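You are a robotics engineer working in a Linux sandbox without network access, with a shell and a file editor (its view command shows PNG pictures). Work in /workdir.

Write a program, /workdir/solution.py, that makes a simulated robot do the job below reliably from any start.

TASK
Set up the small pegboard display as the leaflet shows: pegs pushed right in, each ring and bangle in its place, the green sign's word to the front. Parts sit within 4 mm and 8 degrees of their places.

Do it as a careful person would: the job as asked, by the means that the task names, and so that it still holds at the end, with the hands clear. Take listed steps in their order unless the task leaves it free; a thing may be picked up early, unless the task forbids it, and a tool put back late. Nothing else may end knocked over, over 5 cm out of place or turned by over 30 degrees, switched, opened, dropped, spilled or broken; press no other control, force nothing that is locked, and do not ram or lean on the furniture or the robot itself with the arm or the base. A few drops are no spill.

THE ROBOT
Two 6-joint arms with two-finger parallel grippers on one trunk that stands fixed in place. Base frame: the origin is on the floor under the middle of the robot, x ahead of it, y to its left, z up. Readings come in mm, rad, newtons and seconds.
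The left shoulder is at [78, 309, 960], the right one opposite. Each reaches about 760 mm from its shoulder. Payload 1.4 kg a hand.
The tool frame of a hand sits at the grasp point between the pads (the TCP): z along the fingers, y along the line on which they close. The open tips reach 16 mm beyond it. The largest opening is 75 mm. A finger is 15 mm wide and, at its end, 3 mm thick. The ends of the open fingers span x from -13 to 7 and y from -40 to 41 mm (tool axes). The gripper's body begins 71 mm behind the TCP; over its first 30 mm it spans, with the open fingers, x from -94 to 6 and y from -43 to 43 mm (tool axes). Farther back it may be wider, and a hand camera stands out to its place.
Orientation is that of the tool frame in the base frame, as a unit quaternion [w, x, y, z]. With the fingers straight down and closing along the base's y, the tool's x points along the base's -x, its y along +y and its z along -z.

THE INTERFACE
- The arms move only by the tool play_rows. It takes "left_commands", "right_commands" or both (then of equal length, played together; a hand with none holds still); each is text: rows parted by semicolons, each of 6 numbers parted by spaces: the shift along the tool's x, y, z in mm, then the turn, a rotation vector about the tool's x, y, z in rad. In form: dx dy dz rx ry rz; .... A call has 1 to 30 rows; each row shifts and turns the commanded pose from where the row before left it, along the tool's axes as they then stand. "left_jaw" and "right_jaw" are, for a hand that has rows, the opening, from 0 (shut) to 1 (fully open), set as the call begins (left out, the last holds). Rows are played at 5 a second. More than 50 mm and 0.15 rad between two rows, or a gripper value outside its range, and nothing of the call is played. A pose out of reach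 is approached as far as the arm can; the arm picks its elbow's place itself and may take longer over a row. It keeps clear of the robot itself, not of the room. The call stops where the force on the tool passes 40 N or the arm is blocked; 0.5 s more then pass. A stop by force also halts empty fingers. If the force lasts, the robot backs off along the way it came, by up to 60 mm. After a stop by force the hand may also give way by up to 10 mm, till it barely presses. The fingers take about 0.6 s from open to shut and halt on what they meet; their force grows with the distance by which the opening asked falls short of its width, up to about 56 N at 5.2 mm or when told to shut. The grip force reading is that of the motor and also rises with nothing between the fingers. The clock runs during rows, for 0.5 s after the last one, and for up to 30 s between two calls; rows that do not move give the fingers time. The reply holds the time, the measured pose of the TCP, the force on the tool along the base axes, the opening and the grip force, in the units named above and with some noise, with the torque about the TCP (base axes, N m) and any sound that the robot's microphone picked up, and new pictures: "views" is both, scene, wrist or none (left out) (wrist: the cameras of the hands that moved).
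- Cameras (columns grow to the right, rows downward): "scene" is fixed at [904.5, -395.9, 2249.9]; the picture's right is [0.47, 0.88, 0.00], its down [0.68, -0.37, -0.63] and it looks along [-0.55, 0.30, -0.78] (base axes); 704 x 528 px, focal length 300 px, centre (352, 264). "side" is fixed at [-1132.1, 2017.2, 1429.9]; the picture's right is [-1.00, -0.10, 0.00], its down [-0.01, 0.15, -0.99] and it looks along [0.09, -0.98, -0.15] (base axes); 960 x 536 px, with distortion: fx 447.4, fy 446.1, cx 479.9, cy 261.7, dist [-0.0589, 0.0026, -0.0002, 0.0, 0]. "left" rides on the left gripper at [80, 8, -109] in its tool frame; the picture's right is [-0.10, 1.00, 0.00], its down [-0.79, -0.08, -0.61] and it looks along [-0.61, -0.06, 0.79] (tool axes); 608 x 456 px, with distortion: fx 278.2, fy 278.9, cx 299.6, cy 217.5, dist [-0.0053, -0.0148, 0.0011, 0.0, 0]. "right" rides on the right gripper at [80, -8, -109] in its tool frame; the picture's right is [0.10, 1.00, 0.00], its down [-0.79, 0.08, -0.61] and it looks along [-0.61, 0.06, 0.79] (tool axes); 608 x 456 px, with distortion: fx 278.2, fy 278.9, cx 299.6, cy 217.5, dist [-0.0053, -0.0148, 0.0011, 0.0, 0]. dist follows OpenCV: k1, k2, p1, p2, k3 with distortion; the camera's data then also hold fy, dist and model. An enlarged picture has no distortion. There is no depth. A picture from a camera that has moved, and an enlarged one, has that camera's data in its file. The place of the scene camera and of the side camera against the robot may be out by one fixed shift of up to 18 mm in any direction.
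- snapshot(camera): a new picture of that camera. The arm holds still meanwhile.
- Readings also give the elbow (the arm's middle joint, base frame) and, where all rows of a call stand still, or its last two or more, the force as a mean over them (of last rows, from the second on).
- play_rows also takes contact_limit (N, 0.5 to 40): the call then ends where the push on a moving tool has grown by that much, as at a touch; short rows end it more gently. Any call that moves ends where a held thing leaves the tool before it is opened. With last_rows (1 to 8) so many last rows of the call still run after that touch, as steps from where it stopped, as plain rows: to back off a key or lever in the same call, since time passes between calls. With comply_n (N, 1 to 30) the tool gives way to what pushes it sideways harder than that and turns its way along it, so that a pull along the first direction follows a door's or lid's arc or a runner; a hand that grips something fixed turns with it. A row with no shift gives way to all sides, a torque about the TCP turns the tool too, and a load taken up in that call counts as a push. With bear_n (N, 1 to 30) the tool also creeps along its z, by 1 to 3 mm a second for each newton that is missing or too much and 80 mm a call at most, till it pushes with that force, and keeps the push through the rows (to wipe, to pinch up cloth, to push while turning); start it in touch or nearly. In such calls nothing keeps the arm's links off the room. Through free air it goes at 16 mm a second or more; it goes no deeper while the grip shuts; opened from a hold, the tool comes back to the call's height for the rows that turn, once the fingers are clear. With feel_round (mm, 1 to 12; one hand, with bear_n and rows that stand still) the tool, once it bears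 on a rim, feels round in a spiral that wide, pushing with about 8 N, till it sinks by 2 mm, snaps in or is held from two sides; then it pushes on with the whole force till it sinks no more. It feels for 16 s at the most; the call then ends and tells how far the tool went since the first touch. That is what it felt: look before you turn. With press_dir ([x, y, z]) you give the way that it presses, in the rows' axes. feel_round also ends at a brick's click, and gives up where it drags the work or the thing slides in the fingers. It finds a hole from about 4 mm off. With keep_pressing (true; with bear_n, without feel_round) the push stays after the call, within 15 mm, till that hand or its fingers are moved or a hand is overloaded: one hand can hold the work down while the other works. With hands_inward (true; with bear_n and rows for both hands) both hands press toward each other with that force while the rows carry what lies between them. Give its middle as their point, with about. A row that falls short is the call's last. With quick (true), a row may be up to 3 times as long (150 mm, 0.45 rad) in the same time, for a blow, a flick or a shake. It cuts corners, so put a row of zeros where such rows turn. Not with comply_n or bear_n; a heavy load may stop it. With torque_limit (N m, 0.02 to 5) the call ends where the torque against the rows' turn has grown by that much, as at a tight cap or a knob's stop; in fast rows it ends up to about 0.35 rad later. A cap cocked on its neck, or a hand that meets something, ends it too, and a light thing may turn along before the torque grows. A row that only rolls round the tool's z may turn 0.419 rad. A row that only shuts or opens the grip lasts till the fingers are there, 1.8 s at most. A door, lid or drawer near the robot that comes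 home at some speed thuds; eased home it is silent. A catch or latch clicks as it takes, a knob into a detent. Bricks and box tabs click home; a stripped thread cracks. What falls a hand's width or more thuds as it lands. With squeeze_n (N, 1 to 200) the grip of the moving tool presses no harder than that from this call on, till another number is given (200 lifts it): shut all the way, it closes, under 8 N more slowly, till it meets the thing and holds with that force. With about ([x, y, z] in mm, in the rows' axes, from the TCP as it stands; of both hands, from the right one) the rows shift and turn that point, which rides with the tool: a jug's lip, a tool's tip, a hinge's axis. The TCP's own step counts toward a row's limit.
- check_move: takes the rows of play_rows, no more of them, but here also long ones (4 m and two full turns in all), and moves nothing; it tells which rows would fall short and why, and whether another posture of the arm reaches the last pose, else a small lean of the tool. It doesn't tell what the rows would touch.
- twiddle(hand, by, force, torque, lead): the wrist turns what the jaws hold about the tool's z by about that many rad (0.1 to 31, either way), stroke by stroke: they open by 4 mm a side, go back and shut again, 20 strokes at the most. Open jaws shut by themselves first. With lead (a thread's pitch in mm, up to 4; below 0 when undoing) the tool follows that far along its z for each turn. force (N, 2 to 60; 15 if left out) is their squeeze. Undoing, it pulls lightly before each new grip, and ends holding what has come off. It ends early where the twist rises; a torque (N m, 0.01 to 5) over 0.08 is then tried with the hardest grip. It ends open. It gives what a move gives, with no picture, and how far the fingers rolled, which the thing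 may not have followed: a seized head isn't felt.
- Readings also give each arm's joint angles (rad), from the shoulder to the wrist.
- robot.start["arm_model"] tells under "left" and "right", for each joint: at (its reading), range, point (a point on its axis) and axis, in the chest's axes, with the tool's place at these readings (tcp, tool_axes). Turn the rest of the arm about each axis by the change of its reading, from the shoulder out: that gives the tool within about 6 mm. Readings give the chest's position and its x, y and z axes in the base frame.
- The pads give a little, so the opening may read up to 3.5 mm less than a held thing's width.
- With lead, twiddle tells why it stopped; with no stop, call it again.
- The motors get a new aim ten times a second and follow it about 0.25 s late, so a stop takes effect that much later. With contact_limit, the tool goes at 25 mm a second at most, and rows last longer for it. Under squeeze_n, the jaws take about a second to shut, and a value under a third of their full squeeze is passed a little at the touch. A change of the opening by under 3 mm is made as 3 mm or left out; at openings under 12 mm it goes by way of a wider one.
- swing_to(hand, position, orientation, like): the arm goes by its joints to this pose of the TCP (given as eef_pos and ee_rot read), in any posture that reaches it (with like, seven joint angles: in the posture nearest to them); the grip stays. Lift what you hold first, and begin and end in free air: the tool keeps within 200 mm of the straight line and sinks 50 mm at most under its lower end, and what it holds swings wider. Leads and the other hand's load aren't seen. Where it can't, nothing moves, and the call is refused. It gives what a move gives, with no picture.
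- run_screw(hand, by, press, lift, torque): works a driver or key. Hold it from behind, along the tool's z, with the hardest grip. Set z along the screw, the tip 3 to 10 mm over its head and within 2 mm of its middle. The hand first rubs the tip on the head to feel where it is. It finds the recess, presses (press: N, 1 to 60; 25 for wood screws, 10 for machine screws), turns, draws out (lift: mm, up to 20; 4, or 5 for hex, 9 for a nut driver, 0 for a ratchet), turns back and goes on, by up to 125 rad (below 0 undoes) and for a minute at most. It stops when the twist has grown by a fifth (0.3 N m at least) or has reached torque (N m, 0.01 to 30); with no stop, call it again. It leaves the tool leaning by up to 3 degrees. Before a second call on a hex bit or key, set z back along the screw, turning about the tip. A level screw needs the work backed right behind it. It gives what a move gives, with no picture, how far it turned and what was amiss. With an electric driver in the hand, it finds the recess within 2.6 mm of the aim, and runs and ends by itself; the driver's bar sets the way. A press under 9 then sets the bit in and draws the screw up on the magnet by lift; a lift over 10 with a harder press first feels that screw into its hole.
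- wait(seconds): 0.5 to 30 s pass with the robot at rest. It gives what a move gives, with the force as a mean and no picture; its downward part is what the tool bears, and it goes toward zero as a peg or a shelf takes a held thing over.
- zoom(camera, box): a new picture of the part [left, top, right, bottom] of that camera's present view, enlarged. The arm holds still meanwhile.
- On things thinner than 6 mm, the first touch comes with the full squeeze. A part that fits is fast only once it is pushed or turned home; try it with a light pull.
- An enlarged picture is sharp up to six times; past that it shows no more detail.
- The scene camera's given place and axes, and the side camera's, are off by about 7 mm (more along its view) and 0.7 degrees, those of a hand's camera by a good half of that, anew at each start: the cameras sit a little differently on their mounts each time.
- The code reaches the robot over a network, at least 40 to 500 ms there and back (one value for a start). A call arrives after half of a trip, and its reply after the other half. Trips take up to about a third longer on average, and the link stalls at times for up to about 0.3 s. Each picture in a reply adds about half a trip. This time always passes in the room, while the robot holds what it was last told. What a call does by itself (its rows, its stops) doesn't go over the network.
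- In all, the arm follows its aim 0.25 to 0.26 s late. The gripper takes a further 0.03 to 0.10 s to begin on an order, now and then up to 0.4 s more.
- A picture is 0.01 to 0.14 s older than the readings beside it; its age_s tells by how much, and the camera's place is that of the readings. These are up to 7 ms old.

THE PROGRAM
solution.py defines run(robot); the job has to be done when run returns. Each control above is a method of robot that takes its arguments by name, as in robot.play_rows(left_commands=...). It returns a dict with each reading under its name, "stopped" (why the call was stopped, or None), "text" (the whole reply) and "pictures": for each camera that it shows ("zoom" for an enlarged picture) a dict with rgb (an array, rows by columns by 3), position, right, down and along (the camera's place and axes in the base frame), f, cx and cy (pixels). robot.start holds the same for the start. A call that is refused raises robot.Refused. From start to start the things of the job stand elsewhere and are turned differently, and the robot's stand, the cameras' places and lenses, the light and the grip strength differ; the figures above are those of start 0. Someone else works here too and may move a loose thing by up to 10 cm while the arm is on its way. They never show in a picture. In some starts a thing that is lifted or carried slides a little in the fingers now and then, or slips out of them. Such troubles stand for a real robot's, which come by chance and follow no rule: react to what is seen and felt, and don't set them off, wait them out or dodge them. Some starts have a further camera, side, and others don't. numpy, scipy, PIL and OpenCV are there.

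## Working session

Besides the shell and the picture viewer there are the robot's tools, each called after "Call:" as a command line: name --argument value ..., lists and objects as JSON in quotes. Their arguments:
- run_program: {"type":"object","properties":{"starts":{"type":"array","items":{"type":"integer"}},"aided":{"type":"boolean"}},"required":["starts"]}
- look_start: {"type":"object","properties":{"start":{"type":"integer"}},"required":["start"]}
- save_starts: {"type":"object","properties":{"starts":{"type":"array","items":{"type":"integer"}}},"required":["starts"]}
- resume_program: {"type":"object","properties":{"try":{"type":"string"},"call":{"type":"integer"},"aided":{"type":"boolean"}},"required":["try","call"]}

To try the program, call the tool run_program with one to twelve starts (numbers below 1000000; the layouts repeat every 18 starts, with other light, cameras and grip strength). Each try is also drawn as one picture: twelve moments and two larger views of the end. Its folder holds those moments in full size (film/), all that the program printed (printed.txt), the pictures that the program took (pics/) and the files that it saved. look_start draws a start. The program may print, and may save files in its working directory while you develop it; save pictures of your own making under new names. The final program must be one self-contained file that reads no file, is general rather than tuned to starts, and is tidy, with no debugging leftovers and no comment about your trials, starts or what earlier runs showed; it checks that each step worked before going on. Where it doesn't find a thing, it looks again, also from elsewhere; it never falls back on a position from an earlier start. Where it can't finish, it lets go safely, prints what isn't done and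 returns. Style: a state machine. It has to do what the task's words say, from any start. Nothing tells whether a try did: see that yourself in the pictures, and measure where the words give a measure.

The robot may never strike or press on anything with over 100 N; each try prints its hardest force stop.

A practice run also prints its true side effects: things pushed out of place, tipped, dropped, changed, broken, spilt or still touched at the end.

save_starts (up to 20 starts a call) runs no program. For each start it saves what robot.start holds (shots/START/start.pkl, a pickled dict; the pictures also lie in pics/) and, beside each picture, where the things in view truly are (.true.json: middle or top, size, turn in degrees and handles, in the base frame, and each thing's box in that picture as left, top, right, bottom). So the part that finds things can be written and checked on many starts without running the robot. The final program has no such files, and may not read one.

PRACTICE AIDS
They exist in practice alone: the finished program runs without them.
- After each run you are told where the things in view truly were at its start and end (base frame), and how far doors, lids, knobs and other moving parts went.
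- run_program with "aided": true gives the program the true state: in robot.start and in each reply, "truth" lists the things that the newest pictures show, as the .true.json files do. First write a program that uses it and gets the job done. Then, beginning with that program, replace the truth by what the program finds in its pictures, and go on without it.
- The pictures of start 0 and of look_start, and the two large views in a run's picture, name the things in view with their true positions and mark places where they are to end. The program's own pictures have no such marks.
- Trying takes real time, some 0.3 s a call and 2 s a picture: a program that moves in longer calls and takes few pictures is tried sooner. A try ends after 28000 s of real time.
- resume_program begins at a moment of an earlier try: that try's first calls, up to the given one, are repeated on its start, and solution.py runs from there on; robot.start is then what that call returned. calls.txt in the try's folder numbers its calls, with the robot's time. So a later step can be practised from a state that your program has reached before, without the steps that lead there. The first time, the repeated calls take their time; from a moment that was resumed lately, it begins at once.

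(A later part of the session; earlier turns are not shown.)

```bash
cd /workdir; cat dev/core.py
```

```text
import cv2
import numpy as np
from scipy.optimize import least_squares
from scipy.spatial.transform import Rotation

TABLE = 740.0
UP = np.array([0.0, 0.0, 1.0])


# ---------------------------------------------------------------- geometry

def pose(R=None, p=None):
    T = np.eye(4)
    if R is not None:
        T[:3, :3] = R
    if p is not None:
        T[:3, 3] = p
    return T


def shift(x=0.0, y=0.0, z=0.0):
    return pose(p=[x, y, z])


def rot(vector):
    return cv2.Rodrigues(np.asarray(vector, float))[0]


def log(R):
    return Rotation.from_matrix(R).as_rotvec()


def turn(axis, degrees):
    return pose(rot(np.eye(3)["xyz".index(axis)] * np.radians(degrees)))


def inv(T):
    return pose(T[:3, :3].T, -T[:3, :3].T @ T[:3, 3])


def apply(T, points):
    return np.asarray(points, float) @ T[:3, :3].T + T[:3, 3]


def moved(T, by):
    """The pose T shifted along the base axes."""
    return pose(p=by) @ T


def unit(v):
    return v / np.maximum(np.linalg.norm(v, axis=-1, keepdims=True), 1e-9)


def wrap(angle):
    return (angle + np.pi) % (2 * np.pi) - np.pi


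def yaw_of(T):
    return np.degrees(np.arctan2(T[1, 0], T[0, 0]))


def angle_between(a, b):
    return np.degrees(np.arccos(np.clip(unit(a) @ unit(b), -1, 1)))


def hand(heading, pitch, roll=0.0):
    """Tool orientation: fingers leaning by pitch from straight down toward the heading."""
    return turn("z", heading) @ turn("y", 180 - pitch) @ turn("z", roll)


def between(A, B, step=4.0, angle=0.03):
    """Poses on the straight way from A (left out) to B."""
    w, d = log(A[:3, :3].T @ B[:3, :3]), B[:3, 3] - A[:3, 3]
    n = max(1, int(np.ceil(max(np.linalg.norm(d) / step, np.linalg.norm(w) / angle))))
    return [pose(A[:3, :3] @ rot(w * k / n), A[:3, 3] + d * k / n) for k in range(1, n + 1)]


# ---------------------------------------------------------------- kinematics

JOINTS = [0, 1, 3, 4, 5, 6]
LOW = np.array([-2.5, -1.535, 0.30, -1.535, 0.035, -2.059])
HIGH = np.array([2.5, 2.059, 3.054, 1.535, 3.106, 2.059])
SHOULDER, UPPER, FOREARM, CRANK, WRIST, REACH, OFFSET = 20.0, 264.0, 252.2, 0.2402, 74.0, 166.4, 44.0


def chain(base, q):
    """Joint points, joint axes and tool pose for joint angles q (..., 6) of an arm with this base pose."""
    q = np.asarray(q, float)
    c, s = np.cos(q[..., :1]), np.sin(q[..., :1])
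    out, side = np.concatenate([c, s, 0 * c], -1), np.concatenate([-s, c, 0 * c], -1)

    def lean(a):
        return out * np.sin(a)[..., None] + UP * np.cos(a)[..., None]

    a = q[..., 1] + q[..., 2] + q[..., 3]
    shoulder = SHOULDER * out
    elbow = shoulder + UPPER * lean(q[..., 1])
    knuckle = elbow + FOREARM * lean(q[..., 1] + q[..., 2] - CRANK)
    z1, x1 = lean(a), lean(a + np.pi / 2)
    wrist = knuckle + WRIST * z1
    c, s = np.sin(q[..., 4:5]), -np.cos(q[..., 4:5])
    y1, z = side * c + z1 * s, z1 * c - side * s
    c, s = np.cos(q[..., 5:]), np.sin(q[..., 5:])
    x, y = x1 * c + y1 * s, y1 * c - x1 * s
    T = np.zeros(q.shape[:-1] + (4, 4))
    T[..., :3, :] = np.stack([x, y, z, wrist + REACH * z + OFFSET * x], -1)
    T[..., 3, 3] = 1
    points = np.stack([0 * out, shoulder, elbow, knuckle, wrist, wrist], -2)
    return apply(base, points), np.stack([UP + 0 * out, side, side, side, x1, z], -2) @ base[:3, :3].T, base @ T


def forward(base, q):
    return chain(base, q)[2]


def jacobian(base, q, point=None):
    points, axes, T = chain(base, q)
    point = T[:3, 3] if point is None else point
    return np.vstack([np.cross(axes, point - points).T, axes.T])


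def inverse(base, T):
    """Joint angles for tool poses T (..., 4, 4); out of reach they break the elbow's limit."""
    T = inv(base) @ T
    x, z = T[..., :3, 0], T[..., :3, 2]
    w = T[..., :3, 3] - REACH * z - OFFSET * x
    q0 = np.arctan2(w[..., 1], w[..., 0])
    out = np.stack([np.cos(q0), np.sin(q0), 0 * q0], -1)
    side = np.cross(UP, out)
    b = np.arcsin(np.clip(-(z * side).sum(-1), -1, 1))
    a = np.arctan2((z * out).sum(-1), z[..., 2])
    z1 = out * np.sin(a)[..., None] + UP * np.cos(a)[..., None]
    y1 = side * np.cos(b)[..., None] + z1 * np.sin(b)[..., None]
    q5 = np.arctan2((x * y1).sum(-1), (x * np.cross(side, z1)).sum(-1))
    k = w - WRIST * z1
    r, h = (k * out).sum(-1) - SHOULDER, k[..., 2]
    bend = np.arccos(np.clip((r * r + h * h - UPPER ** 2 - FOREARM ** 2) / (2 * UPPER * FOREARM), -1, 1))
    q1 = np.arctan2(r, h) - np.arctan2(FOREARM * np.sin(bend), UPPER + FOREARM * np.cos(bend))
    return np.stack([q0, q1, bend + CRANK, wrap(a - q1 - bend - CRANK), b + np.pi / 2, q5], -1)


def slack(q):
    """Distance in rad from the nearest joint limit; the stretched elbow counts as one."""
    return np.minimum(q - LOW - [0, 0, 0.15, 0, 0.1, 0], HIGH - q - [0, 0, 0, 0, 0.1, 0]).min(-1)


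def gravity(base, q):
    """Torque (N m) of the arm's own weight on each joint."""
    points, axes, T = chain(base, q)
    tool = T[..., :3, 3] - 30 * T[..., :3, 0] - 100 * T[..., :3, 2]
    middles = [(points[..., i, :] + points[..., i + 1, :]) / 2 for i in range(1, 5)] + [tool]
    torque = np.zeros(np.shape(q))
    for last, (mass, middle) in enumerate(zip((1.2, 1.0, 0.45, 0.4, 0.7), middles), 1):
        arm = np.cross(middle[..., None, :] - points, -9.81e-3 * mass * UP)
        torque += (arm * axes).sum(-1) * (np.arange(6) <= last)
    return torque


# ---------------------------------------------------------------- collision model

FIN = np.array([(-3, 12, 4), (2, 12, 4), (-8, 3, 5), (1, 3, 5), (-14, -9, 6), (0, -9, 6), (-22, -22, 7),
                (-2, -22, 7), (-32, -37, 9), (-3, -37, 9), (-50, -53, 11), (-27, -55, 11), (-5, -55, 11),
                (-82, -67, 12), (-62, -65, 12)], float)
PALM = np.array([(x, y, -82, 13) for x in (-82, -58, -32, -7) for y in (-31, 0, 31)]
                + [(-44, 0, -115, 32), (-44, 0, -150, 32), (-44, 0, -180, 32), (-82, 0, -102, 15),
                   (20, 0, -105, 13), (55, 0, -115, 13), (96, 0, -126, 24)], float)


def hand_balls(gap):
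    """Spheres (x, y, z, radius) in the tool frame that stand for the gripper and its camera."""
    fins = [np.c_[FIN[:, 0], s * (gap / 2 + FIN[:, 2] * 0.9 - 2), FIN[:, 1:]] for s in (-1, 1)]
    return np.vstack(fins + [PALM])


def arm_balls(base, q, balls):
    """Centres (..., n, 3) and radii of the arm's spheres together with the tool's spheres."""
    points, axes, T = chain(base, q)
    shoulder, elbow, knuckle, wrist = (points[..., i, :] for i in (1, 2, 3, 4))
    links = ([shoulder + (elbow - shoulder) * t for t in (0.1, 0.4, 0.7, 1.0)]
             + [elbow + (knuckle - elbow) * t for t in (0.25, 0.5, 0.75, 1.0)]
             + [wrist - 62 * axes[..., 4, :], (wrist + knuckle) / 2 - 45 * axes[..., 4, :]])
    tool = np.einsum("...ij,nj->...ni", T[..., :3, :3], balls[:, :3]) + T[..., None, :3, 3]
    return np.concatenate([np.stack(links, -2), tool], -2), np.r_[[45] * 4, [40] * 4, 42, 30, balls[:, 3]]


def box_distance(box, points):
    T, half = box
    d = np.abs((points - T[:3, 3]) @ T[:3, :3]) - half
    return np.linalg.norm(np.maximum(d, 0), axis=-1) + np.minimum(d.max(-1), 0)


def box_balls(box, radius):
    """Spheres that fill a box."""
    T, half = box
    radius = min(radius, max(half))
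    ticks = [np.linspace(-1, 1, int(np.ceil(max(h - radius, 0) * 1.6 / radius)) + 1) * max(h - radius, 0)
             for h in half]
    grid = np.stack(np.meshgrid(*ticks), -1).reshape(-1, 3)
    return np.c_[apply(T, grid), np.full(len(grid), radius)]


TRUNK = [(shift(0, 0, 830), np.array([162.0, 520.0, 28.0])), (shift(-60, 0, 1200), np.array([55.0, 70.0, 330.0])),
         (shift(60, 300, 900), np.array([50.0, 50.0, 65.0])), (shift(60, -300, 900), np.array([50.0, 50.0, 65.0]))]


# ---------------------------------------------------------------- one arm

class Trouble(Exception):
    """A step could not be done as planned."""


BAND = np.array([3.0, 12.5, 6.0, 11.0, 7.5, 5.5]) / 1000
STIFFNESS = np.array([80.0, 80.0, 80.0, 10.0, 10.0, 10.0])


class Arm:
    """One arm. Poses given to it and taken from it are true ones: readings plus the calibrated errors."""

    def __init__(self, robot, name):
        self.robot, self.name = robot, name
        self.sign = 1 if name == "left" else -1
        self.base = self.stand = shift(60.0, 300.0 * self.sign, round(robot.start["chest position"][2]))
        self.offset, self.play, self.flex = np.zeros(6), np.zeros(6), np.zeros(6)
        self.bias, self.way = np.zeros(6), np.zeros(6)
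        self.other, self.read = None, None
        self.load, self.forces = np.zeros((0, 4)), {}
        self.update(robot.start)
        self.command = forward(self.stand, self.read)
        picture = robot.start["pictures"][name]
        self.mount = inv(self.command) @ camera_pose(picture)

    def update(self, reply):
        q = np.array(reply[self.name + "_joint angles"])[JOINTS]
        if self.name == "left":
            q = q * [-1, 1, 1, 1, -1, -1] + [0, 0, 0, 0, np.pi, 0]
        w, x, y, z = reply[self.name + "_ee_rot"]
        T = forward(self.stand, q)
        miss = np.r_[reply[self.name + "_eef_pos"] - T[:3, 3],
                     log(Rotation.from_quat([x, y, z, w]).as_matrix() @ T[:3, :3].T)]
        weight = np.array([10, 10, 10, 1500, 1500, 1500.0])
        rows = np.vstack([jacobian(self.stand, q) * weight[:, None], np.eye(6) * 2500])
        q = q + np.linalg.lstsq(rows, np.r_[miss * weight, np.zeros(6)], rcond=None)[0]
        if self.read is not None:
            self.way = np.clip(self.way + (q - self.read) / 0.003, -1, 1)
        self.read = q
        self.gap = reply[self.name + "_finger_gap"]
        self.force = np.array(reply.get(self.name + "_mean force", reply[self.name + "_force"]))

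    def effort(self, q):
        """Joint torques (N m) for the forces that the tool is to exert: (point of the tool, force) by name."""
        points, axes, T = chain(self.base, q)
        torque = np.zeros(np.shape(q))
        for point, force in self.forces.values():
            torque += (np.cross((T[..., :3, :3] @ point + T[..., :3, 3])[..., None, :] - points, force) * axes).sum(-1)
        return torque / 1000

    def strain(self, q, way, effort=None):
        """The side of its backlash that each joint lies on, and the torque on it."""
        torque = gravity(self.base, q) - (self.effort(q) if effort is None else effort)
        return np.clip(torque / [0.1, 0.1, 0.1, 0.03, 0.03, 0.03] - way, -1, 1), torque

    def error(self, q, way, effort=None):
        side, torque = self.strain(q, way, effort)
        return self.offset + self.play * side + self.flex * torque

    def aim(self, read):
        """The command under which the joints stay at these readings."""
        return read + self.bias + self.effort(read) / STIFFNESS

    @property
    def lag(self):
        """How far the command lies beyond what holds the joints where they are."""
        return inverse(self.stand, self.command) - self.aim(self.read)

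    @property
    def q(self):
        return self.read + self.error(self.read, self.way)

    @property
    def pose(self):
        return forward(self.base, self.q)

    def to_read(self, q, way=0.0):
        return q - self.error(q, way)

    def solve(self, T):
        return inverse(self.base, T)

    def room(self, q):
        """How far true joint angles q are from the limits, which hold for the readings."""
        return slack(self.to_read(q))

    def clearance(self, q, boxes, gap=None, load=None, floor=True):
        """Least distance (mm) of the arm and what it holds from the boxes, the table and the robot."""
        load = self.load if load is None else load
        centres, radii = arm_balls(self.base, q, np.vstack([hand_balls(self.gap if gap is None else gap), load]))
        least = (centres[..., 2] - radii).min(-1) - (TABLE if floor else 0)
        low, high = centres.reshape(-1, 3).min(0) - 90, centres.reshape(-1, 3).max(0) + 90
        for box in boxes:
            span = np.abs(box[0][:3, :3]) @ box[1]
            if np.all(box[0][:3, 3] + span > low) and np.all(box[0][:3, 3] - span < high):
                least = np.minimum(least, (box_distance(box, centres) - radii).min(-1))
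        centres, radii = arm_balls(self.stand, self.to_read(q), hand_balls(self.gap if gap is None else gap))
        for box in TRUNK:
            least = np.minimum(least, (box_distance(box, centres[..., 7:, :]) - radii[7:]).min(-1))
        own = np.linalg.norm(centres[..., 10:, None, :] - centres[..., None, :2, :], axis=-1)
        return np.minimum(least, (own - radii[10:, None] - radii[:2]).min((-1, -2)))

    def apart(self, q, gap=None, load=None, other=None):
        """Least distance from the other arm."""
        load = self.load if load is None else load
        mine, r = arm_balls(self.base, q, np.vstack([hand_balls(self.gap if gap is None else gap), load]))
        o = self.other
        theirs, s = arm_balls(o.base, o.q if other is None else other, np.vstack([hand_balls(o.gap), o.load]))
        square = (mine ** 2).sum(-1)[..., None] + (theirs ** 2).sum(-1) - 2 * mine @ theirs.T
        return (np.sqrt(np.maximum(square, 0)) - r[:, None] - s).min((-1, -2))

    def route(self, goal, boxes, margin=18.0, upright=None):
        """A free way through joint space to the goal, as a list of corners."""
        start = self.q

        def free(q):
            return np.minimum(self.clearance(q, boxes), self.apart(q) - 15)

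        ends = np.array([start, goal])
        near = np.minimum(free(ends) - 2, margin)

        def open_leg(a, b):
            n = int(np.abs(b - a).max() / 0.025) + 2
            for t in (np.linspace(0, 1, 7)[1:-1], np.linspace(0, 1, n)):
                q = a + (b - a) * t[:, None]
                need = np.minimum(margin, (near + 60 * np.abs(q[:, None] - ends).max(-1)).min(-1))
                if np.any(free(q) < need):
                    return False
                if upright is not None and np.any(forward(self.base, q)[:, 2, :3] @ upright < 0.77):
                    return False
            return True

        if open_leg(start, goal):
            return [goal]
        random = np.random.default_rng(1)
        trees = [[[start]], [[goal]]]
        for spread in (0.15, 0.3, 0.3, 0.5, 0.5, 0.8, 0.8):
            vias = start + (goal - start) * random.uniform(0, 1, (120, 1)) + random.normal(0, spread, (120, 6))
            vias = vias[(self.room(vias) > 0.05) & (free(vias) > margin)]
            for via in sorted(vias, key=lambda v: np.linalg.norm(v - start) + np.linalg.norm(v - goal))[:40]:
                reached = []
                for tree in trees:
                    nearest = sorted(tree, key=lambda way: np.linalg.norm(way[-1] - via))[:3]
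                    way = next((w for w in [tree[0]] + nearest[len(tree) == 1:] if open_leg(w[-1], via)), None)
                    if way is not None:
                        tree.append(way + [via])
                        reached.append(way)
                if len(reached) == 2:
                    return reached[0][1:] + [via] + reached[1][::-1]
        raise Trouble("no free way for the %s arm" % self.name)

    def rows(self, commands):
        """Text rows that take the commanded pose through the given commanded joint angles."""
        text, self.played = [], [self.command]
        for T in forward(self.stand, np.clip(commands, LOW + 0.004, HIGH - 0.004)):
            step = inv(self.command) @ T
            row = np.r_[step[:3, 3].round(3), log(step[:3, :3]).round(6)]
            self.command = self.command @ pose(rot(row[3:]), row[:3])
            self.played.append(self.command)
            text.append(" ".join("%.6f" % v for v in row))
        return "; ".join(text)

    def spaced(self, commands, step, angle=0.12):
        """Commanded joint angles, evenly spaced so that no row is longer than the step."""
        path = [inverse(self.stand, self.command)]
        for q in commands:
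            path += list(np.linspace(path[-1], q, int(np.abs(q - path[-1]).max() / 0.01) + 2)[1:])
        path = np.array(path)
        T = forward(self.stand, path)
        travel = np.linalg.norm(np.diff(T[:, :3, 3], axis=0), axis=1) / step
        swing = np.linalg.norm(np.diff(T[:, :3, :3], axis=0), axis=(1, 2)) / np.sqrt(2) / angle
        length = np.r_[0, np.cumsum(np.maximum(np.maximum(travel, swing), np.abs(np.diff(path, axis=0)).max(1) / 0.15))]
        n = max(1, int(np.ceil(length[-1])))
        ticks = np.arange(1, n + 1, dtype=float)
        if n > 2:
            ticks = np.r_[0.4, ticks[:-1], n - 0.5, n - 0.15, n]
        return np.stack([np.interp(ticks * length[-1] / n, length, path[:, j]) for j in range(6)], -1)

    def send(self, commands, **options):
        """Plays commanded joint angles; tells whether all of them ran."""
        if "jaw" in options:
            options[self.name + "_jaw"] = float(np.clip(options.pop("jaw") / 75.0, 0, 1))
        for first in range(0, len(commands), 30):
            options[self.name + "_commands"] = self.rows(commands[first:first + 30])
            if not self.take(self.robot.play_rows(**options)):
                return False
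        return True

    def take(self, reply):
        self.update(reply)
        self.other.update(reply)
        self.reply = reply
        if reply["stopped"] or "reach" in reply["text"]:
            self.command = forward(self.stand, self.read)
            return False
        return True

    def lead(self, path):
        """Commands for true joint angles: each joint is led by its friction in the way that it goes."""
        way, last, commands = self.way.copy(), self.q, []
        for q in path:
            way = np.clip(way + (q - last) / 0.003, -1, 1)
            last = q
            commands.append(self.aim(self.to_read(q, way)) + BAND * way)
        return commands, way

    def follow(self, path, step=35.0, learn=0.5, **options):
        """Moves through true joint angles; tells whether it got to the end without a stop."""
        dense = [self.q]
        for q in path:
            dense += list(np.linspace(dense[-1], q, int(np.abs(q - dense[-1]).max() / 0.03) + 2)[1:])
        commands, way = self.lead(dense[1:])
        before = self.read
        if not self.send(self.spaced(commands, step), **options):
            return False
        sure = (np.abs(way) == 1) & (np.abs(self.read - before) > 0.01)
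        self.bias += np.where(sure, learn * (self.lag - BAND * way), 0)
        self.way = np.where(sure, way, self.way)
        return True

    def line(self, goal, step=20.0, **options):
        """Moves the tool straight to a pose."""
        path = self.solve(np.array(between(self.pose, goal, 8.0, 0.05)))
        if self.room(path).min() < min(-0.02, self.room(self.q) - 0.02):
            raise Trouble("the %s arm does not reach" % self.name)
        return self.follow(path, step, **options)

    def go(self, goal, boxes, step=40.0, **options):
        """Moves by a free way to a pose or to true joint angles."""
        goal = self.solve(goal) if np.ndim(goal) == 2 else np.asarray(goal, float)
        if self.room(goal) < -0.02:
            raise Trouble("the %s arm does not reach" % self.name)
        if not self.follow(self.route(goal, boxes, **options), step):
            raise Trouble("the %s arm was stopped on its way" % self.name)

    def rest(self, **options):
        """Takes the lead off all joints, so that friction holds the arm where it is."""
        return self.send(self.spaced([self.aim(self.read)], 10.0), **options)

    def settle(self, goal, point=(0, 0, 0), tolerance=0.7, lever=40.0, weights=None, tries=14):
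        """Nudges single joints until a point of the tool is where the goal pose has it."""
        scale = np.diag([1, 1, 1, lever, lever, lever])
        if weights is not None:
            scale[:3, :3] = weights
        extra = np.full(6, -0.002)
        for _ in range(tries):
            T = self.pose
            here = apply(T, point)
            miss = scale @ np.r_[apply(goal, point) - here, log(goal[:3, :3] @ T[:3, :3].T)]
            if np.linalg.norm(miss) < tolerance:
                break
            rows = scale @ jacobian(self.base, self.q, here)
            choices = []
            for mask in SUBSETS:
                step = np.zeros(6)
                step[mask] = np.linalg.lstsq(rows[:, mask], miss, rcond=None)[0]
                noise = (0.0012 * np.linalg.norm(rows[:, mask])) ** 2
                choices.append((np.sum((miss - rows @ step) ** 2) + 0.5 * noise + 1e3 * step @ step, step))
            step = min(choices, key=lambda c: c[0])[1]
            way, before = np.sign(step), self.read
            backlash = self.error(before, np.where(way == 0, self.way, way)) - self.error(before, self.way)
            command = self.aim(before + step - backlash) + way * (BAND + extra)
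            if not self.send(self.spaced([command], 10.0)):
                return np.inf
            went = (self.read - before) * way
            short = np.abs(step - backlash) - went
            extra += np.where(way != 0, np.clip(np.where(went < 0.0005, 0.002, 0.5 * short), -0.002, 0.003), 0)
            self.bias += np.where((way != 0) & (went > 0.001), 0.25 * (self.lag - BAND * way), 0)
        else:
            T = self.pose
            miss = scale @ np.r_[apply(goal, point) - apply(T, point), log(goal[:3, :3] @ T[:3, :3].T)]
        return np.linalg.norm(miss)

    def grip(self, gap, squeeze=200, rows=5):
        """Sets the fingers while the arm stands still."""
        self.send(list(self.spaced([self.aim(self.read)], 10.0)) + [self.aim(self.read)] * rows, jaw=gap, squeeze_n=squeeze)


SUBSETS = [np.array([bool(n >> j & 1) for j in range(6)]) for n in range(1, 64)]


def camera_pose(picture):
    axes = np.array([picture["right"], picture["down"], picture["along"]]).T
    return pose(Rotation.from_matrix(axes).as_matrix(), picture["position"])
```

```bash
cd /workdir; cat dev/cal.py; cat dev/see.py
```

```text
from core import *
#BEGIN


# ---------------------------------------------------------------- pictures

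class View:
    """A picture of a hand camera with the arm's state at that moment."""

    def __init__(self, arm, picture):
        self.arm, self.read, self.way, self.gap = arm, arm.read, arm.way, arm.gap
        self.effort = arm.effort(arm.read)
        self.rgb = np.ascontiguousarray(picture["rgb"][..., :3])
        self.size = np.array(self.rgb.shape[1::-1])
        self.f = np.array([picture["f"], picture.get("fy", picture["f"])])
        self.centre = np.array([picture["cx"], picture["cy"]])
        self.dist = np.array(picture.get("dist", np.zeros(5)), float)
        self.wobble, self.grey, self.blurs = np.zeros(6), np.zeros(3), {}
        self.place()
        self.open = self.free()

    def blurred(self, sigma):
        sigma = max(round(sigma * 2) / 2, 0.5)
        if sigma not in self.blurs:
            self.blurs = {sigma: cv2.GaussianBlur(self.rgb.astype(np.float32), (0, 0), sigma)}
        return self.blurs[sigma]

    def place(self):
        self.q = self.read + self.arm.error(self.read, self.way, self.effort) + self.wobble
        self.tool = forward(self.arm.base, self.q)
        self.pose = self.tool @ self.arm.mount
        self.eye = self.pose[:3, 3]

    def project(self, points):
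        """Pixels of points in the base frame; points behind the camera land far outside."""
        local = (np.asarray(points) - self.eye) @ self.pose[:3, :3]
        x = local[..., :2] / np.maximum(local[..., 2:], 1e-3)
        r = np.minimum((x ** 2).sum(-1, keepdims=True), 2.5)
        k1, k2, p1, p2, _ = self.dist
        cross = 2 * x[..., :1] * x[..., 1:]
        x = x * (1 + k1 * r + k2 * r * r) + cross * [p1, p2] + (r + 2 * np.minimum(x * x, 2.5)) * [p2, p1]
        return x * self.f + self.centre

    def normalised(self, pixels):
        K = np.array([[self.f[0], 0, self.centre[0]], [0, self.f[1], self.centre[1]], [0, 0, 1]])
        return cv2.undistortPoints(np.reshape(pixels, (-1, 1, 2)).astype(float), K, self.dist)[:, 0]

    def rays(self, pixels):
        return unit(np.c_[self.normalised(pixels), np.ones(len(pixels))] @ self.pose[:3, :3].T)

    def on_plane(self, pixels, z):
        rays = self.rays(pixels)
        return self.eye + rays * ((z - self.eye[2]) / np.minimum(rays[:, 2], -1e-3))[:, None]

    def free(self, grow=3.0):
        """Mask of the pixels that the own gripper leaves free; grow is a margin in mm."""
        mask = np.full(self.rgb.shape[:2], 255, np.uint8)
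        half = self.gap / 2
        tip = [(6, 0, 16), (6, 3.5, 16), (-7, 0, 16), (-7, 3.5, 16)]
        neck = [(6, 0, -10), (6, 8, -10), (-21, 0, -10), (-21, 6, -10)]
        waist = [(6, 0, -34), (6, 14, -34), (-40, 0, -34), (-40, 10, -34)]
        root = [(6, 0, -52), (6, 22, -52), (-63, 0, -52), (-63, 18, -52), (6, 28, -71), (-94, 0, -60), (-94, 28, -71)]
        solids = [[(x, s * (half + y), z) for x, y, z in part] for s in (-1, 1)
                  for part in (tip + neck, neck + waist, waist + root)]
        solids.append([(x, y, z) for x in (6, -94) for y in (-half - 28, half + 28) for z in (-61, -78)])
        solids.append([(x, y, z) for x in (6, -94) for y in (-45, 45) for z in (-71, -105)])
        solids.append([(x, y, z) for x in (-12, -94) for y in (-34, 34) for z in (-91, -150)])
        corners = grow * np.array([(x, y, z) for x in (-1, 1) for y in (-1, 1) for z in (-1, 1)])
        for solid in solids:
            points = apply(self.tool, (np.array(solid)[:, None] + corners).reshape(-1, 3))
            hull = cv2.convexHull(np.clip(self.project(points), -2e4, 2e4).round().astype(np.int32))
            cv2.fillConvexPoly(mask, hull, 0)
        return mask

    def sample(self, image, points, border=0):
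        """Values of an image of this view at a grid of points in the base frame."""
        pixels = np.clip(self.project(points), -1e4, 1e4).astype(np.float32)
        return cv2.remap(image, pixels[..., 0], pixels[..., 1], cv2.INTER_LINEAR, borderValue=border)


def ground(x0, x1, y0, y1, step, z):
    x, y = np.meshgrid(np.arange(x0, x1, step), np.arange(y0, y1, step), indexing="ij")
    return np.stack([x, y, np.full(x.shape, float(z))], -1)


# ---------------------------------------------------------------- self-calibration

def features(view):
    """SIFT points of the picture as it looks from straight above: normalised pixels, descriptors, places."""
    grid = ground(100, 1100, -700, 700, 1.0, TABLE + 15)
    image = view.sample(cv2.cvtColor(view.rgb, cv2.COLOR_RGB2GRAY), grid)
    steep = (view.eye[2] - TABLE) / np.linalg.norm(grid - view.eye, axis=-1) > 0.42
    mask = cv2.erode((view.sample(view.free(9.0), grid) > 250) * steep * np.uint8(255), np.ones((9, 9), np.uint8))
    sift = cv2.SIFT_create(1500, contrastThreshold=0.015, enable_precise_upscale=True)
    keys, descriptors = sift.detectAndCompute(image, mask)
    if len(keys) < 2:
        return np.zeros((0, 2)), np.zeros((0, 128), np.float32), np.zeros((0, 3))
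    places = np.array([(100 + k.pt[1], -700 + k.pt[0], TABLE + 15) for k in keys])
    local = apply(inv(view.pose), places)
    return local[:, :2] / local[:, 2:], np.sqrt(descriptors / descriptors.sum(1, keepdims=True)), places


def directions(view, x):
    return unit(np.c_[x, np.ones(len(x))] @ view.pose[:3, :3].T)


def match(views, found, gate):
    """Pairs (view, point, view, point) that look alike and whose rays pass within the gate (rad)."""
    pairs = []
    for i, a in enumerate(views):
        for j, b in enumerate(views[:i]):
            if min(len(found[i][0]), len(found[j][0])) < 2:
                continue
            ra, rb = directions(a, found[i][0]), directions(b, found[j][0])
            plane = unit(np.cross(a.eye - b.eye, ra))
            likeness = np.where(np.abs(plane @ rb.T) < gate, found[i][1] @ found[j][1].T, 0)
            best, rows = likeness.argmax(1), np.arange(len(ra))
            first, mutual = likeness[rows, best], likeness.argmax(0)[best] == rows
            likeness[rows, best] = 0
            good = mutual & (first > 0.9) & (1 - first < 0.55 * (1 - likeness.max(1)))
            good &= np.linalg.norm(found[i][2] - found[j][2][best], axis=1) < 250
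            pairs += [(i, k, j, best[k]) for k in rows[good]]
    return pairs


def chains(pairs):
    """Joins pairs into tracks over several views."""
    track_of = {}
    for i, k, j, m in pairs:
        a, b = track_of.setdefault((i, k), {(i, k)}), track_of.setdefault((j, m), {(j, m)})
        if a is not b and not {v for v, _ in a} & {v for v, _ in b}:
            a |= b
            track_of.update({member: a for member in b})
    return [sorted(t) for t in {id(t): t for t in track_of.values()}.values() if len(t) > 1]


USUAL_PLAY = 0.002
USUAL_FLEX = np.array([0.8, 0.85, 0.4, 3.0, 3.5, 3.0]) / 1000
SPREAD = np.r_[[0.05] * 6, [0.0005] * 6, np.array([0.1, 0.2, 0.3, 0.7, 0.7, 0.7]) / 1000,
               [3.0, 3.0, 5.0], [0.006] * 3, [4.0] * 3, [0.006] * 2]
WOBBLE = 0.001


def adjust(views, found, tracks, scales, state):
    """Bundle adjustment of both arms' joint errors and camera mounts; returns the points and their misfit."""
    arms = list(state)
    point = np.array([n for n, track in enumerate(tracks) for _ in track])
    seen_by = np.array([i for track in tracks for i, _ in track])
    x = np.array([found[i][0][k] for track in tracks for i, k in track])
    size = len(SPREAD) * len(arms)
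    prior = 1 / np.r_[np.tile(SPREAD, len(arms)), np.full(6 * len(views), WOBBLE)] ** 2

    def total(values):
        out = np.zeros((len(tracks),) + values.shape[1:])
        np.add.at(out, point, values)
        return out

    weight = np.ones(len(x))
    for scale in scales:
        poses = np.array([v.pose for v in views])[seen_by]
        R, eye = poses[:, :3, :3], poses[:, :3, 3]
        ray = unit(np.einsum("nij,nj->ni", R, np.c_[x, np.ones(len(x))]))
        across = (np.eye(3) - ray[:, :, None] * ray[:, None, :]) * weight[:, None, None]
        pull = np.diag([0, 0, 1e-5])
        points = np.linalg.solve(total(across) + pull + 1e-9 * np.eye(3),
                                 total(across @ eye[..., None]) + pull @ [[0], [0], [TABLE]])[..., 0]
        arm = points[point] - eye
        local = np.einsum("nji,nj->ni", R, arm)
        depth = np.maximum(local[:, 2], 50)
        misfit = 278 * (x - local[:, :2] / depth[:, None])
        lens = np.concatenate([np.broadcast_to(np.eye(2), (len(x), 2, 2)), -(local[:, :2] / depth[:, None])[..., None]], 2)
        by_point = 278 / depth[:, None, None] * lens @ R.transpose(0, 2, 1)
        by_view = np.concatenate([-by_point, np.cross(by_point, arm[:, None])], 2)
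        sound = (local[:, 2] > 80) & (np.abs(points[point, 2] - TABLE - 120) < 150 + 3 * scale)
        weight = sound / (1 + (misfit ** 2).sum(1) / scale ** 2) ** 2 + 1e-6
        w = (weight * sound / max(0.5, 0.4 * scale) ** 2)[:, None, None]
        own = np.linalg.inv(total(w * by_point.transpose(0, 2, 1) @ by_point) + 1e-6 * np.eye(3))
        mixed = np.zeros((len(tracks), len(views), 6, 3))
        mixed[point, seen_by] = w * by_view.transpose(0, 2, 1) @ by_point
        mixed = mixed.reshape(len(tracks), -1, 3)
        reduced = mixed @ own
        H = -np.tensordot(reduced, mixed, ([0, 2], [0, 2]))
        g = -np.einsum("nij,nj->i", reduced, total((w * by_point * misfit[..., None]).sum(1)))
        A = np.zeros((6 * len(views), len(prior)))
        for i, view in enumerate(views):
            mine, rows = seen_by == i, slice(6 * i, 6 * i + 6)
            H[rows, rows] += np.einsum("nki,nkj->ij", w[mine] * by_view[mine], by_view[mine])
            g[rows] += np.einsum("nki,nk->i", w[mine] * by_view[mine], misfit[mine])
            J, first = jacobian(view.arm.base, view.q, view.eye), arms.index(view.arm) * len(SPREAD)
            tilt = np.vstack([np.cross(np.eye(3)[:2], view.eye - view.arm.base[:3, 3]).T, np.eye(3, 2)])
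            side, torque = view.arm.strain(view.read, view.way, view.effort)
            A[rows, first:first + len(SPREAD)] = np.c_[J, J * side, J * torque,
                                                       np.kron(np.eye(2), view.pose[:3, :3]), np.eye(6, 3), tilt]
            A[rows, size + 6 * i:size + 6 * i + 6] = J
        values = np.concatenate([state[a][0] for a in arms] + [v.wobble for v in views])
        values += np.linalg.solve(A.T @ H @ A + np.diag(prior), A.T @ g - prior * values)
        for a, new in zip(arms, np.split(values[:size], len(arms))):
            state[a][0] = new
            a.offset, a.play, a.flex = new[:6], USUAL_PLAY + new[6:12], USUAL_FLEX + new[12:18]
            a.mount = state[a][1] @ pose(rot(new[21:24]), new[18:21])
            a.base = a.stand @ pose(rot(np.r_[new[27:], 0]), new[24:27])
        for view, wobble in zip(views, values[size:].reshape(-1, 6)):
            view.wobble = wobble
            view.place()
    good = sound & (np.linalg.norm(misfit, axis=1) < 1.5)
    return points[total(good * 1.0) >= 3], np.bincount(seen_by[good], minlength=len(views))


def calibrate(views):
    """Finds the arms' true kinematics from the survey; returns the points seen and the support of each view."""
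    state = {v.arm: [np.zeros(len(SPREAD)), v.arm.mount] for v in views}
    found = [features(v) for v in views]
    pairs = match(views, found, 0.3)
    pairs = pairs[::len(pairs) // 4000 + 1]
    adjust(views, found, [[p[:2], p[2:]] for p in pairs], (60, 40, 25, 15, 10, 6, 4, 3, 2, 2), state)
    return adjust(views, found, chains(match(views, found, 0.012)), (4, 3, 2, 1.5, 1.2, 1, 1, 1), state)
from cal import *
#BEGIN


# ---------------------------------------------------------------- shapes of the parts

def circle(centre, u, v, radius, n):
    """Points and tangents of a circle in the plane of the unit vectors u and v."""
    a = (np.arange(n) + 0.5)[:, None] * 2 * np.pi / n
    return centre + radius * (np.cos(a) * u + np.sin(a) * v), np.cos(a) * v - np.sin(a) * u


class Block:
    """A box about its middle, less some boxes (middle, half size) and bores (middle, axis, radius, half length)."""

    def __init__(self, size, cuts=(), bores=(), spacing=4.0):
        self.half, self.bores = np.array(size) / 2, bores
        self.cuts = [(np.array(c, float), np.array(h, float)) for c, h in cuts]
        points, tangents = [], []
        for middle, half in [(np.zeros(3), self.half)] + self.cuts:
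            low, high = np.maximum(middle - half, -self.half), np.minimum(middle + half, self.half)
            for k, (along, u, v) in enumerate(np.roll(np.eye(3), -k, 0) for k in range(3)):
                n = max(3, int((high - low)[k] / spacing))
                line = (low[k] + (high - low)[k] * (np.arange(n) + 0.5) / n)[:, None] * along
                for corner in (a * u + b * v for a in (low, high) for b in (low, high)):
                    around = sum(self.inside(line + corner + 0.2 * (a * u + b * v)) * 1 for a in (-1, 1) for b in (-1, 1))
                    points.append((line + corner)[around % 2 == 1])
                    tangents.append(np.tile(along, (len(points[-1]), 1)))
        for middle, axis, radius, length in bores:
            along, u, v = np.roll(np.eye(3), -axis, 0)
            for end in (-1, 1):
                if abs(middle[axis] + end * length) >= self.half[axis]:
                    centre = np.array(middle) * (1 - along) + end * along * self.half
                    for found, part in zip((points, tangents), circle(centre, u, v, radius, 12 + int(radius))):
                        found.append(part)
        self.points, self.tangents = np.vstack(points), np.vstack(tangents)

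    def inside(self, p):
        solid = np.all(np.abs(p) < self.half, -1)
        for middle, half in self.cuts:
            solid &= np.any(np.abs(p - middle) > half, -1)
        candidates = p[solid]
        kept = np.ones(len(candidates), bool)
        for middle, axis, radius, length in self.bores:
            d = (candidates - middle) ** 2
            kept &= (d[:, axis] > length ** 2) | (d.sum(1) - d[:, axis] > radius ** 2)
        solid[solid] = kept
        return solid

    def edges(self, eye):
        return self.points, self.tangents, np.ones(len(self.points), bool)


class Turned:
    """A body turned about z, from its outline of (radius, z) with z rising; it may have a bore."""

    def __init__(self, outline, bore=0.0, creases=()):
        self.r, self.z = np.array(outline, float).T
        self.bore, self.half = bore, np.array([self.r.max(), self.r.max(), self.z.max()])
        rims = list(outline) + ([(bore, self.z[0]), (bore, self.z[-1])] if bore else [])
        circles = [circle([0, 0, z], np.eye(3)[0], np.eye(3)[1], r, 28 + int(r)) for r, z in rims]
        self.points, self.tangents = (np.vstack(part) for part in zip(*circles))
        self.sharp = np.concatenate([[k in creases or k >= len(outline)] * len(c[0]) for k, c in enumerate(circles)])

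    def inside(self, p):
        r = np.hypot(p[..., 0], p[..., 1])
        return (r < np.interp(p[..., 2], self.z, self.r, 0, 0)) & (r > self.bore)

    def edges(self, eye):
        z = np.arange(self.z[0] + 0.4, self.z[-1], 1.5)
        r = np.interp(z, self.z, self.r)
        slope = (np.interp(z + 0.05, self.z, self.r) - r) / 0.05
        c = (r - slope * (z - eye[2])) / max(np.hypot(eye[0], eye[1]), 1e-6)
        z, r, slope, c = (np.tile(v[np.abs(c) < 1], 2) for v in (z, r, slope, c))
        a = np.arctan2(eye[1], eye[0]) + np.arccos(c) * np.repeat([-1, 1], len(c) // 2)
        points = np.c_[r * np.cos(a), r * np.sin(a), z]
        tangents = unit(np.c_[slope * np.cos(a), slope * np.sin(a), np.ones(len(a))])
        return np.vstack([self.points, points]), np.vstack([self.tangents, tangents]), np.r_[self.sharp, z > 1e9]


HOLES = {(row, column): np.array([0.0, 90.0 - 45 * column, 82.5 - 45 * row]) for row in range(4) for column in range(5)}
FOOT = Block((125, 300, 34), [((8.25, 0, 17), (9.4, 130.7, 28))], spacing=5.0)
BOARD = Block((18, 260, 235), bores=[(h, 0, 5.0, 10) for h in HOLES.values()], spacing=8.0)
SHELF = Block((50, 140, 17), [((0, y, -8.5), (30, 7.7, 7)) for y in (-45, 45)],
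              [((0, y, 8.5), 2, 15.8, 3) for y in (-36, 36)], 3.0)
SIGN = Block((31.5, 140, 45), [((0, 0, -22.5), (9.5, 80, 12))], spacing=3.0)
PEG = Turned([(6.5, -39), (9, -36), (9, -33.2), (7, -31.5), (7, 21.2), (4.9, 21.5), (4.9, 37.2), (3.6, 39)])
CONE = Turned([(13, -24), (14, -22.5), (14, -20), (4.2, 21.5), (2.8, 23.5), (1, 24)])
RING = Turned([(10.6, -4.5), (11.4, -2.2), (11.4, 2.2), (10.6, 4.5)], 9.0, (3, 0))
BANGLE = Turned([(34, -8), (36.3, -4.5), (37, 0), (36.3, 4.5), (34, 8)], 31.0)


# ---------------------------------------------------------------- fitting a shape to pictures

def tint(rgb):
    """Brightness, redness and blueness, as logarithms."""
    r, g, b = np.moveaxis(np.log(np.asarray(rgb, np.float32) + 8), -1, 0)
    return np.stack([(r + g + b) / 3, r - g, b - g], -1)


def hidden(eye, points, boxes):
    """Which points have one of the boxes between them and the eye."""
    out = np.zeros(len(points), bool)
    for T, half in boxes:
        start = apply(inv(T), eye)
        way = apply(inv(T), points) - start
        way = np.where(np.abs(way) < 1e-9, 1e-9, way)
        a, b = (-half - start) / way, (half - start) / way
        enter, leave = np.minimum(a, b).max(1), np.maximum(a, b).min(1)
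        out |= (enter < leave) & (leave > 0) & (enter < 0.995)
    return out


def outline(shape, T, view, boxes):
    """Visible edge points of a shape: places, pixels, normals in the picture, and whether they bound the shape."""
    eye = apply(inv(T), view.eye)
    points, tangents, sharp = shape.edges(eye)
    world = apply(T, points)
    pixels = view.project(world)
    keep = np.all((pixels > 3) & (pixels < view.size - 4), 1) & ~hidden(view.eye, world, boxes)
    keep[keep] = view.open[tuple(pixels[keep].astype(int).T[::-1])] > 0
    back = unit(eye - points)
    keep &= np.linalg.norm(np.cross(back, tangents), axis=1) > 0.25
    points, tangents, sharp, back = points[keep], tangents[keep], sharp[keep], back[keep]
    across = unit(np.cross(back, tangents))
    steps = np.geomspace(0.4, 2 * shape.half.max(), 16)[:, None, None]
    front = np.array([shape.inside(points + s * 0.2 * across + steps * back).any(0) for s in (-1, 1)])
    behind = np.array([shape.inside(points + s * 0.2 * across - np.r_[0 * steps[:1], steps] * back).any(0) for s in (-1, 1)])
    body = front | behind
    bound = body[0] != body[1]
    keep = bound | (sharp & ~front.all(0) & body[0])
    across *= np.where(body[1] & bound, -1, 1)[:, None]
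    points, across, tangents = points[keep], across[keep], tangents[keep]
    pixels = view.project(apply(T, points))
    along = unit(view.project(apply(T, points + 0.1 * tangents)) - pixels)
    normals = along[:, ::-1] * [1, -1]
    normals *= np.sign((normals * (view.project(apply(T, points + 0.1 * across)) - pixels)).sum(1))[:, None]
    return points, pixels, normals, bound[keep]


def edge_candidates(view, colour, pixels, normals, bound, reach):
    """Offsets (px) and strengths of the colour edges on each normal within the reach."""
    step = max(0.7, reach / 28)
    s = np.arange(-int(reach / step) - 4, int(reach / step) + 5) * step
    image = view.blurred(step * 0.7)
    lines = 0
    for side in (-1.2 * step, 0, 1.2 * step):
        at = ((pixels + side * normals[:, ::-1] * [1, -1])[:, None] + s[:, None] * normals[:, None]).astype(np.float32)
        lines = lines + cv2.remap(image, at[..., 0], at[..., 1], cv2.INTER_LINEAR, borderMode=cv2.BORDER_REPLICATE) / 3
    change = np.linalg.norm(lines[:, 2:] - lines[:, :-2], axis=-1)
    like = likeness(tint(lines) - view.grey, colour) if colour else np.ones(lines.shape[:2])
    peak, before, after = change[:, 3:-3], change[:, 2:-4], change[:, 4:-2]
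    offsets = s[4:-4] + step * 0.5 * (before - after) / np.minimum(before + after - 2 * peak, -1e-6) * (peak >= before) * (peak > after)
    inner, outer = np.maximum(like[:, :-8], like[:, 2:-6]), like[:, 8:]
    belongs = np.where(bound[:, None], 0.3 * inner + 0.7 * np.clip(inner - outer, 0, 1), 0.6 * np.maximum(inner, outer))
    contrast = peak / (lines[:, 4:-4].mean(-1) + 40)
    strength = contrast ** 2 / (contrast ** 2 + 0.07 ** 2) * (belongs + 0.03) * (peak >= before) * (peak > after)
    return offsets, strength


class Fit:
    """A fitted pose, the share of the outline that the pictures bear out, and how much outline was in view."""

    def __init__(self, T, support, seen, spread):
        self.pose, self.support, self.seen, self.spread = T, support, seen, spread


def fit(shape, colour, start, views, freedom, reach=6.0, boxes=(), frame=None):
    """Moves a shape from its starting pose until its edges lie on those of the pictures.

    freedom: standard deviations (mm, degrees) of the pose along and about the axes of the frame."""
    frame = start if frame is None else frame
    prior = np.diag(1 / np.r_[freedom[:3], np.radians(freedom[3:])] ** 2)
    axes, T, total = frame[:3, :3], start, np.zeros(6)
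    for search in (reach, reach / 2, min(reach / 4, 1.5), 0.0):
        pivot = apply(T @ inv(start), frame[:3, 3])
        rows, candidates = [], []
        for view in views:
            points, pixels, normals, bound = outline(shape, T, view, boxes)
            if len(points) < 5:
                continue
            world = apply(T, points)
            slope = np.stack([((view.project(world + 0.1 * a) - pixels) * normals).sum(1) / 0.1 for a in np.eye(3)], 1)
            scale = np.median(np.linalg.norm(slope, axis=1))
            grain = max(0.8, 0.14 * scale)
            wide = max(search * scale, 4 * grain)
            offsets, strength = edge_candidates(view, colour, pixels, normals, bound, wide)
            best = np.argsort(-strength, 1)[:, :5]
            rows.append(np.c_[slope @ axes, np.cross(world - pivot, slope) @ axes] / grain)
            candidates.append([np.take_along_axis(offsets, best, 1) / grain, np.take_along_axis(strength, best, 1),
                               np.full((len(points), 1), wide / grain)])
        if not rows:
            return Fit(start, 0.0, 0, np.array(freedom, float))
        J = np.vstack(rows)
        offsets, strength, wide = (np.vstack(part) for part in zip(*candidates))
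        step = np.zeros(6)
        for narrow in np.geomspace(0.5, 0.18, 10):
            sigma = np.maximum(wide * narrow, 0.9)
            weight = strength * np.exp(-0.5 * ((offsets - (J @ step)[:, None]) / sigma) ** 2)
            share = weight / (weight.sum(1, keepdims=True) + 0.12)
            w = share.sum(1) / sigma[:, 0] ** 2 / 4
            aim = (share * offsets).sum(1) / (share.sum(1) + 1e-9)
            H = J.T @ (J * w[:, None]) + prior
            step = np.linalg.solve(H, J.T @ (w * aim) - prior @ total)
        total += step
        T = pose(rot(axes @ step[3:]), pivot + axes @ step[:3]) @ pose(p=-pivot) @ T
    near = np.abs(offsets - (J @ step)[:, None]) < 2
    spread = np.sqrt(np.diag(np.linalg.inv(H))) * [1, 1, 1, 57.3, 57.3, 57.3]
    return Fit(T, float(np.mean((strength * near).max(1) > 0.2)), len(J), spread)
```

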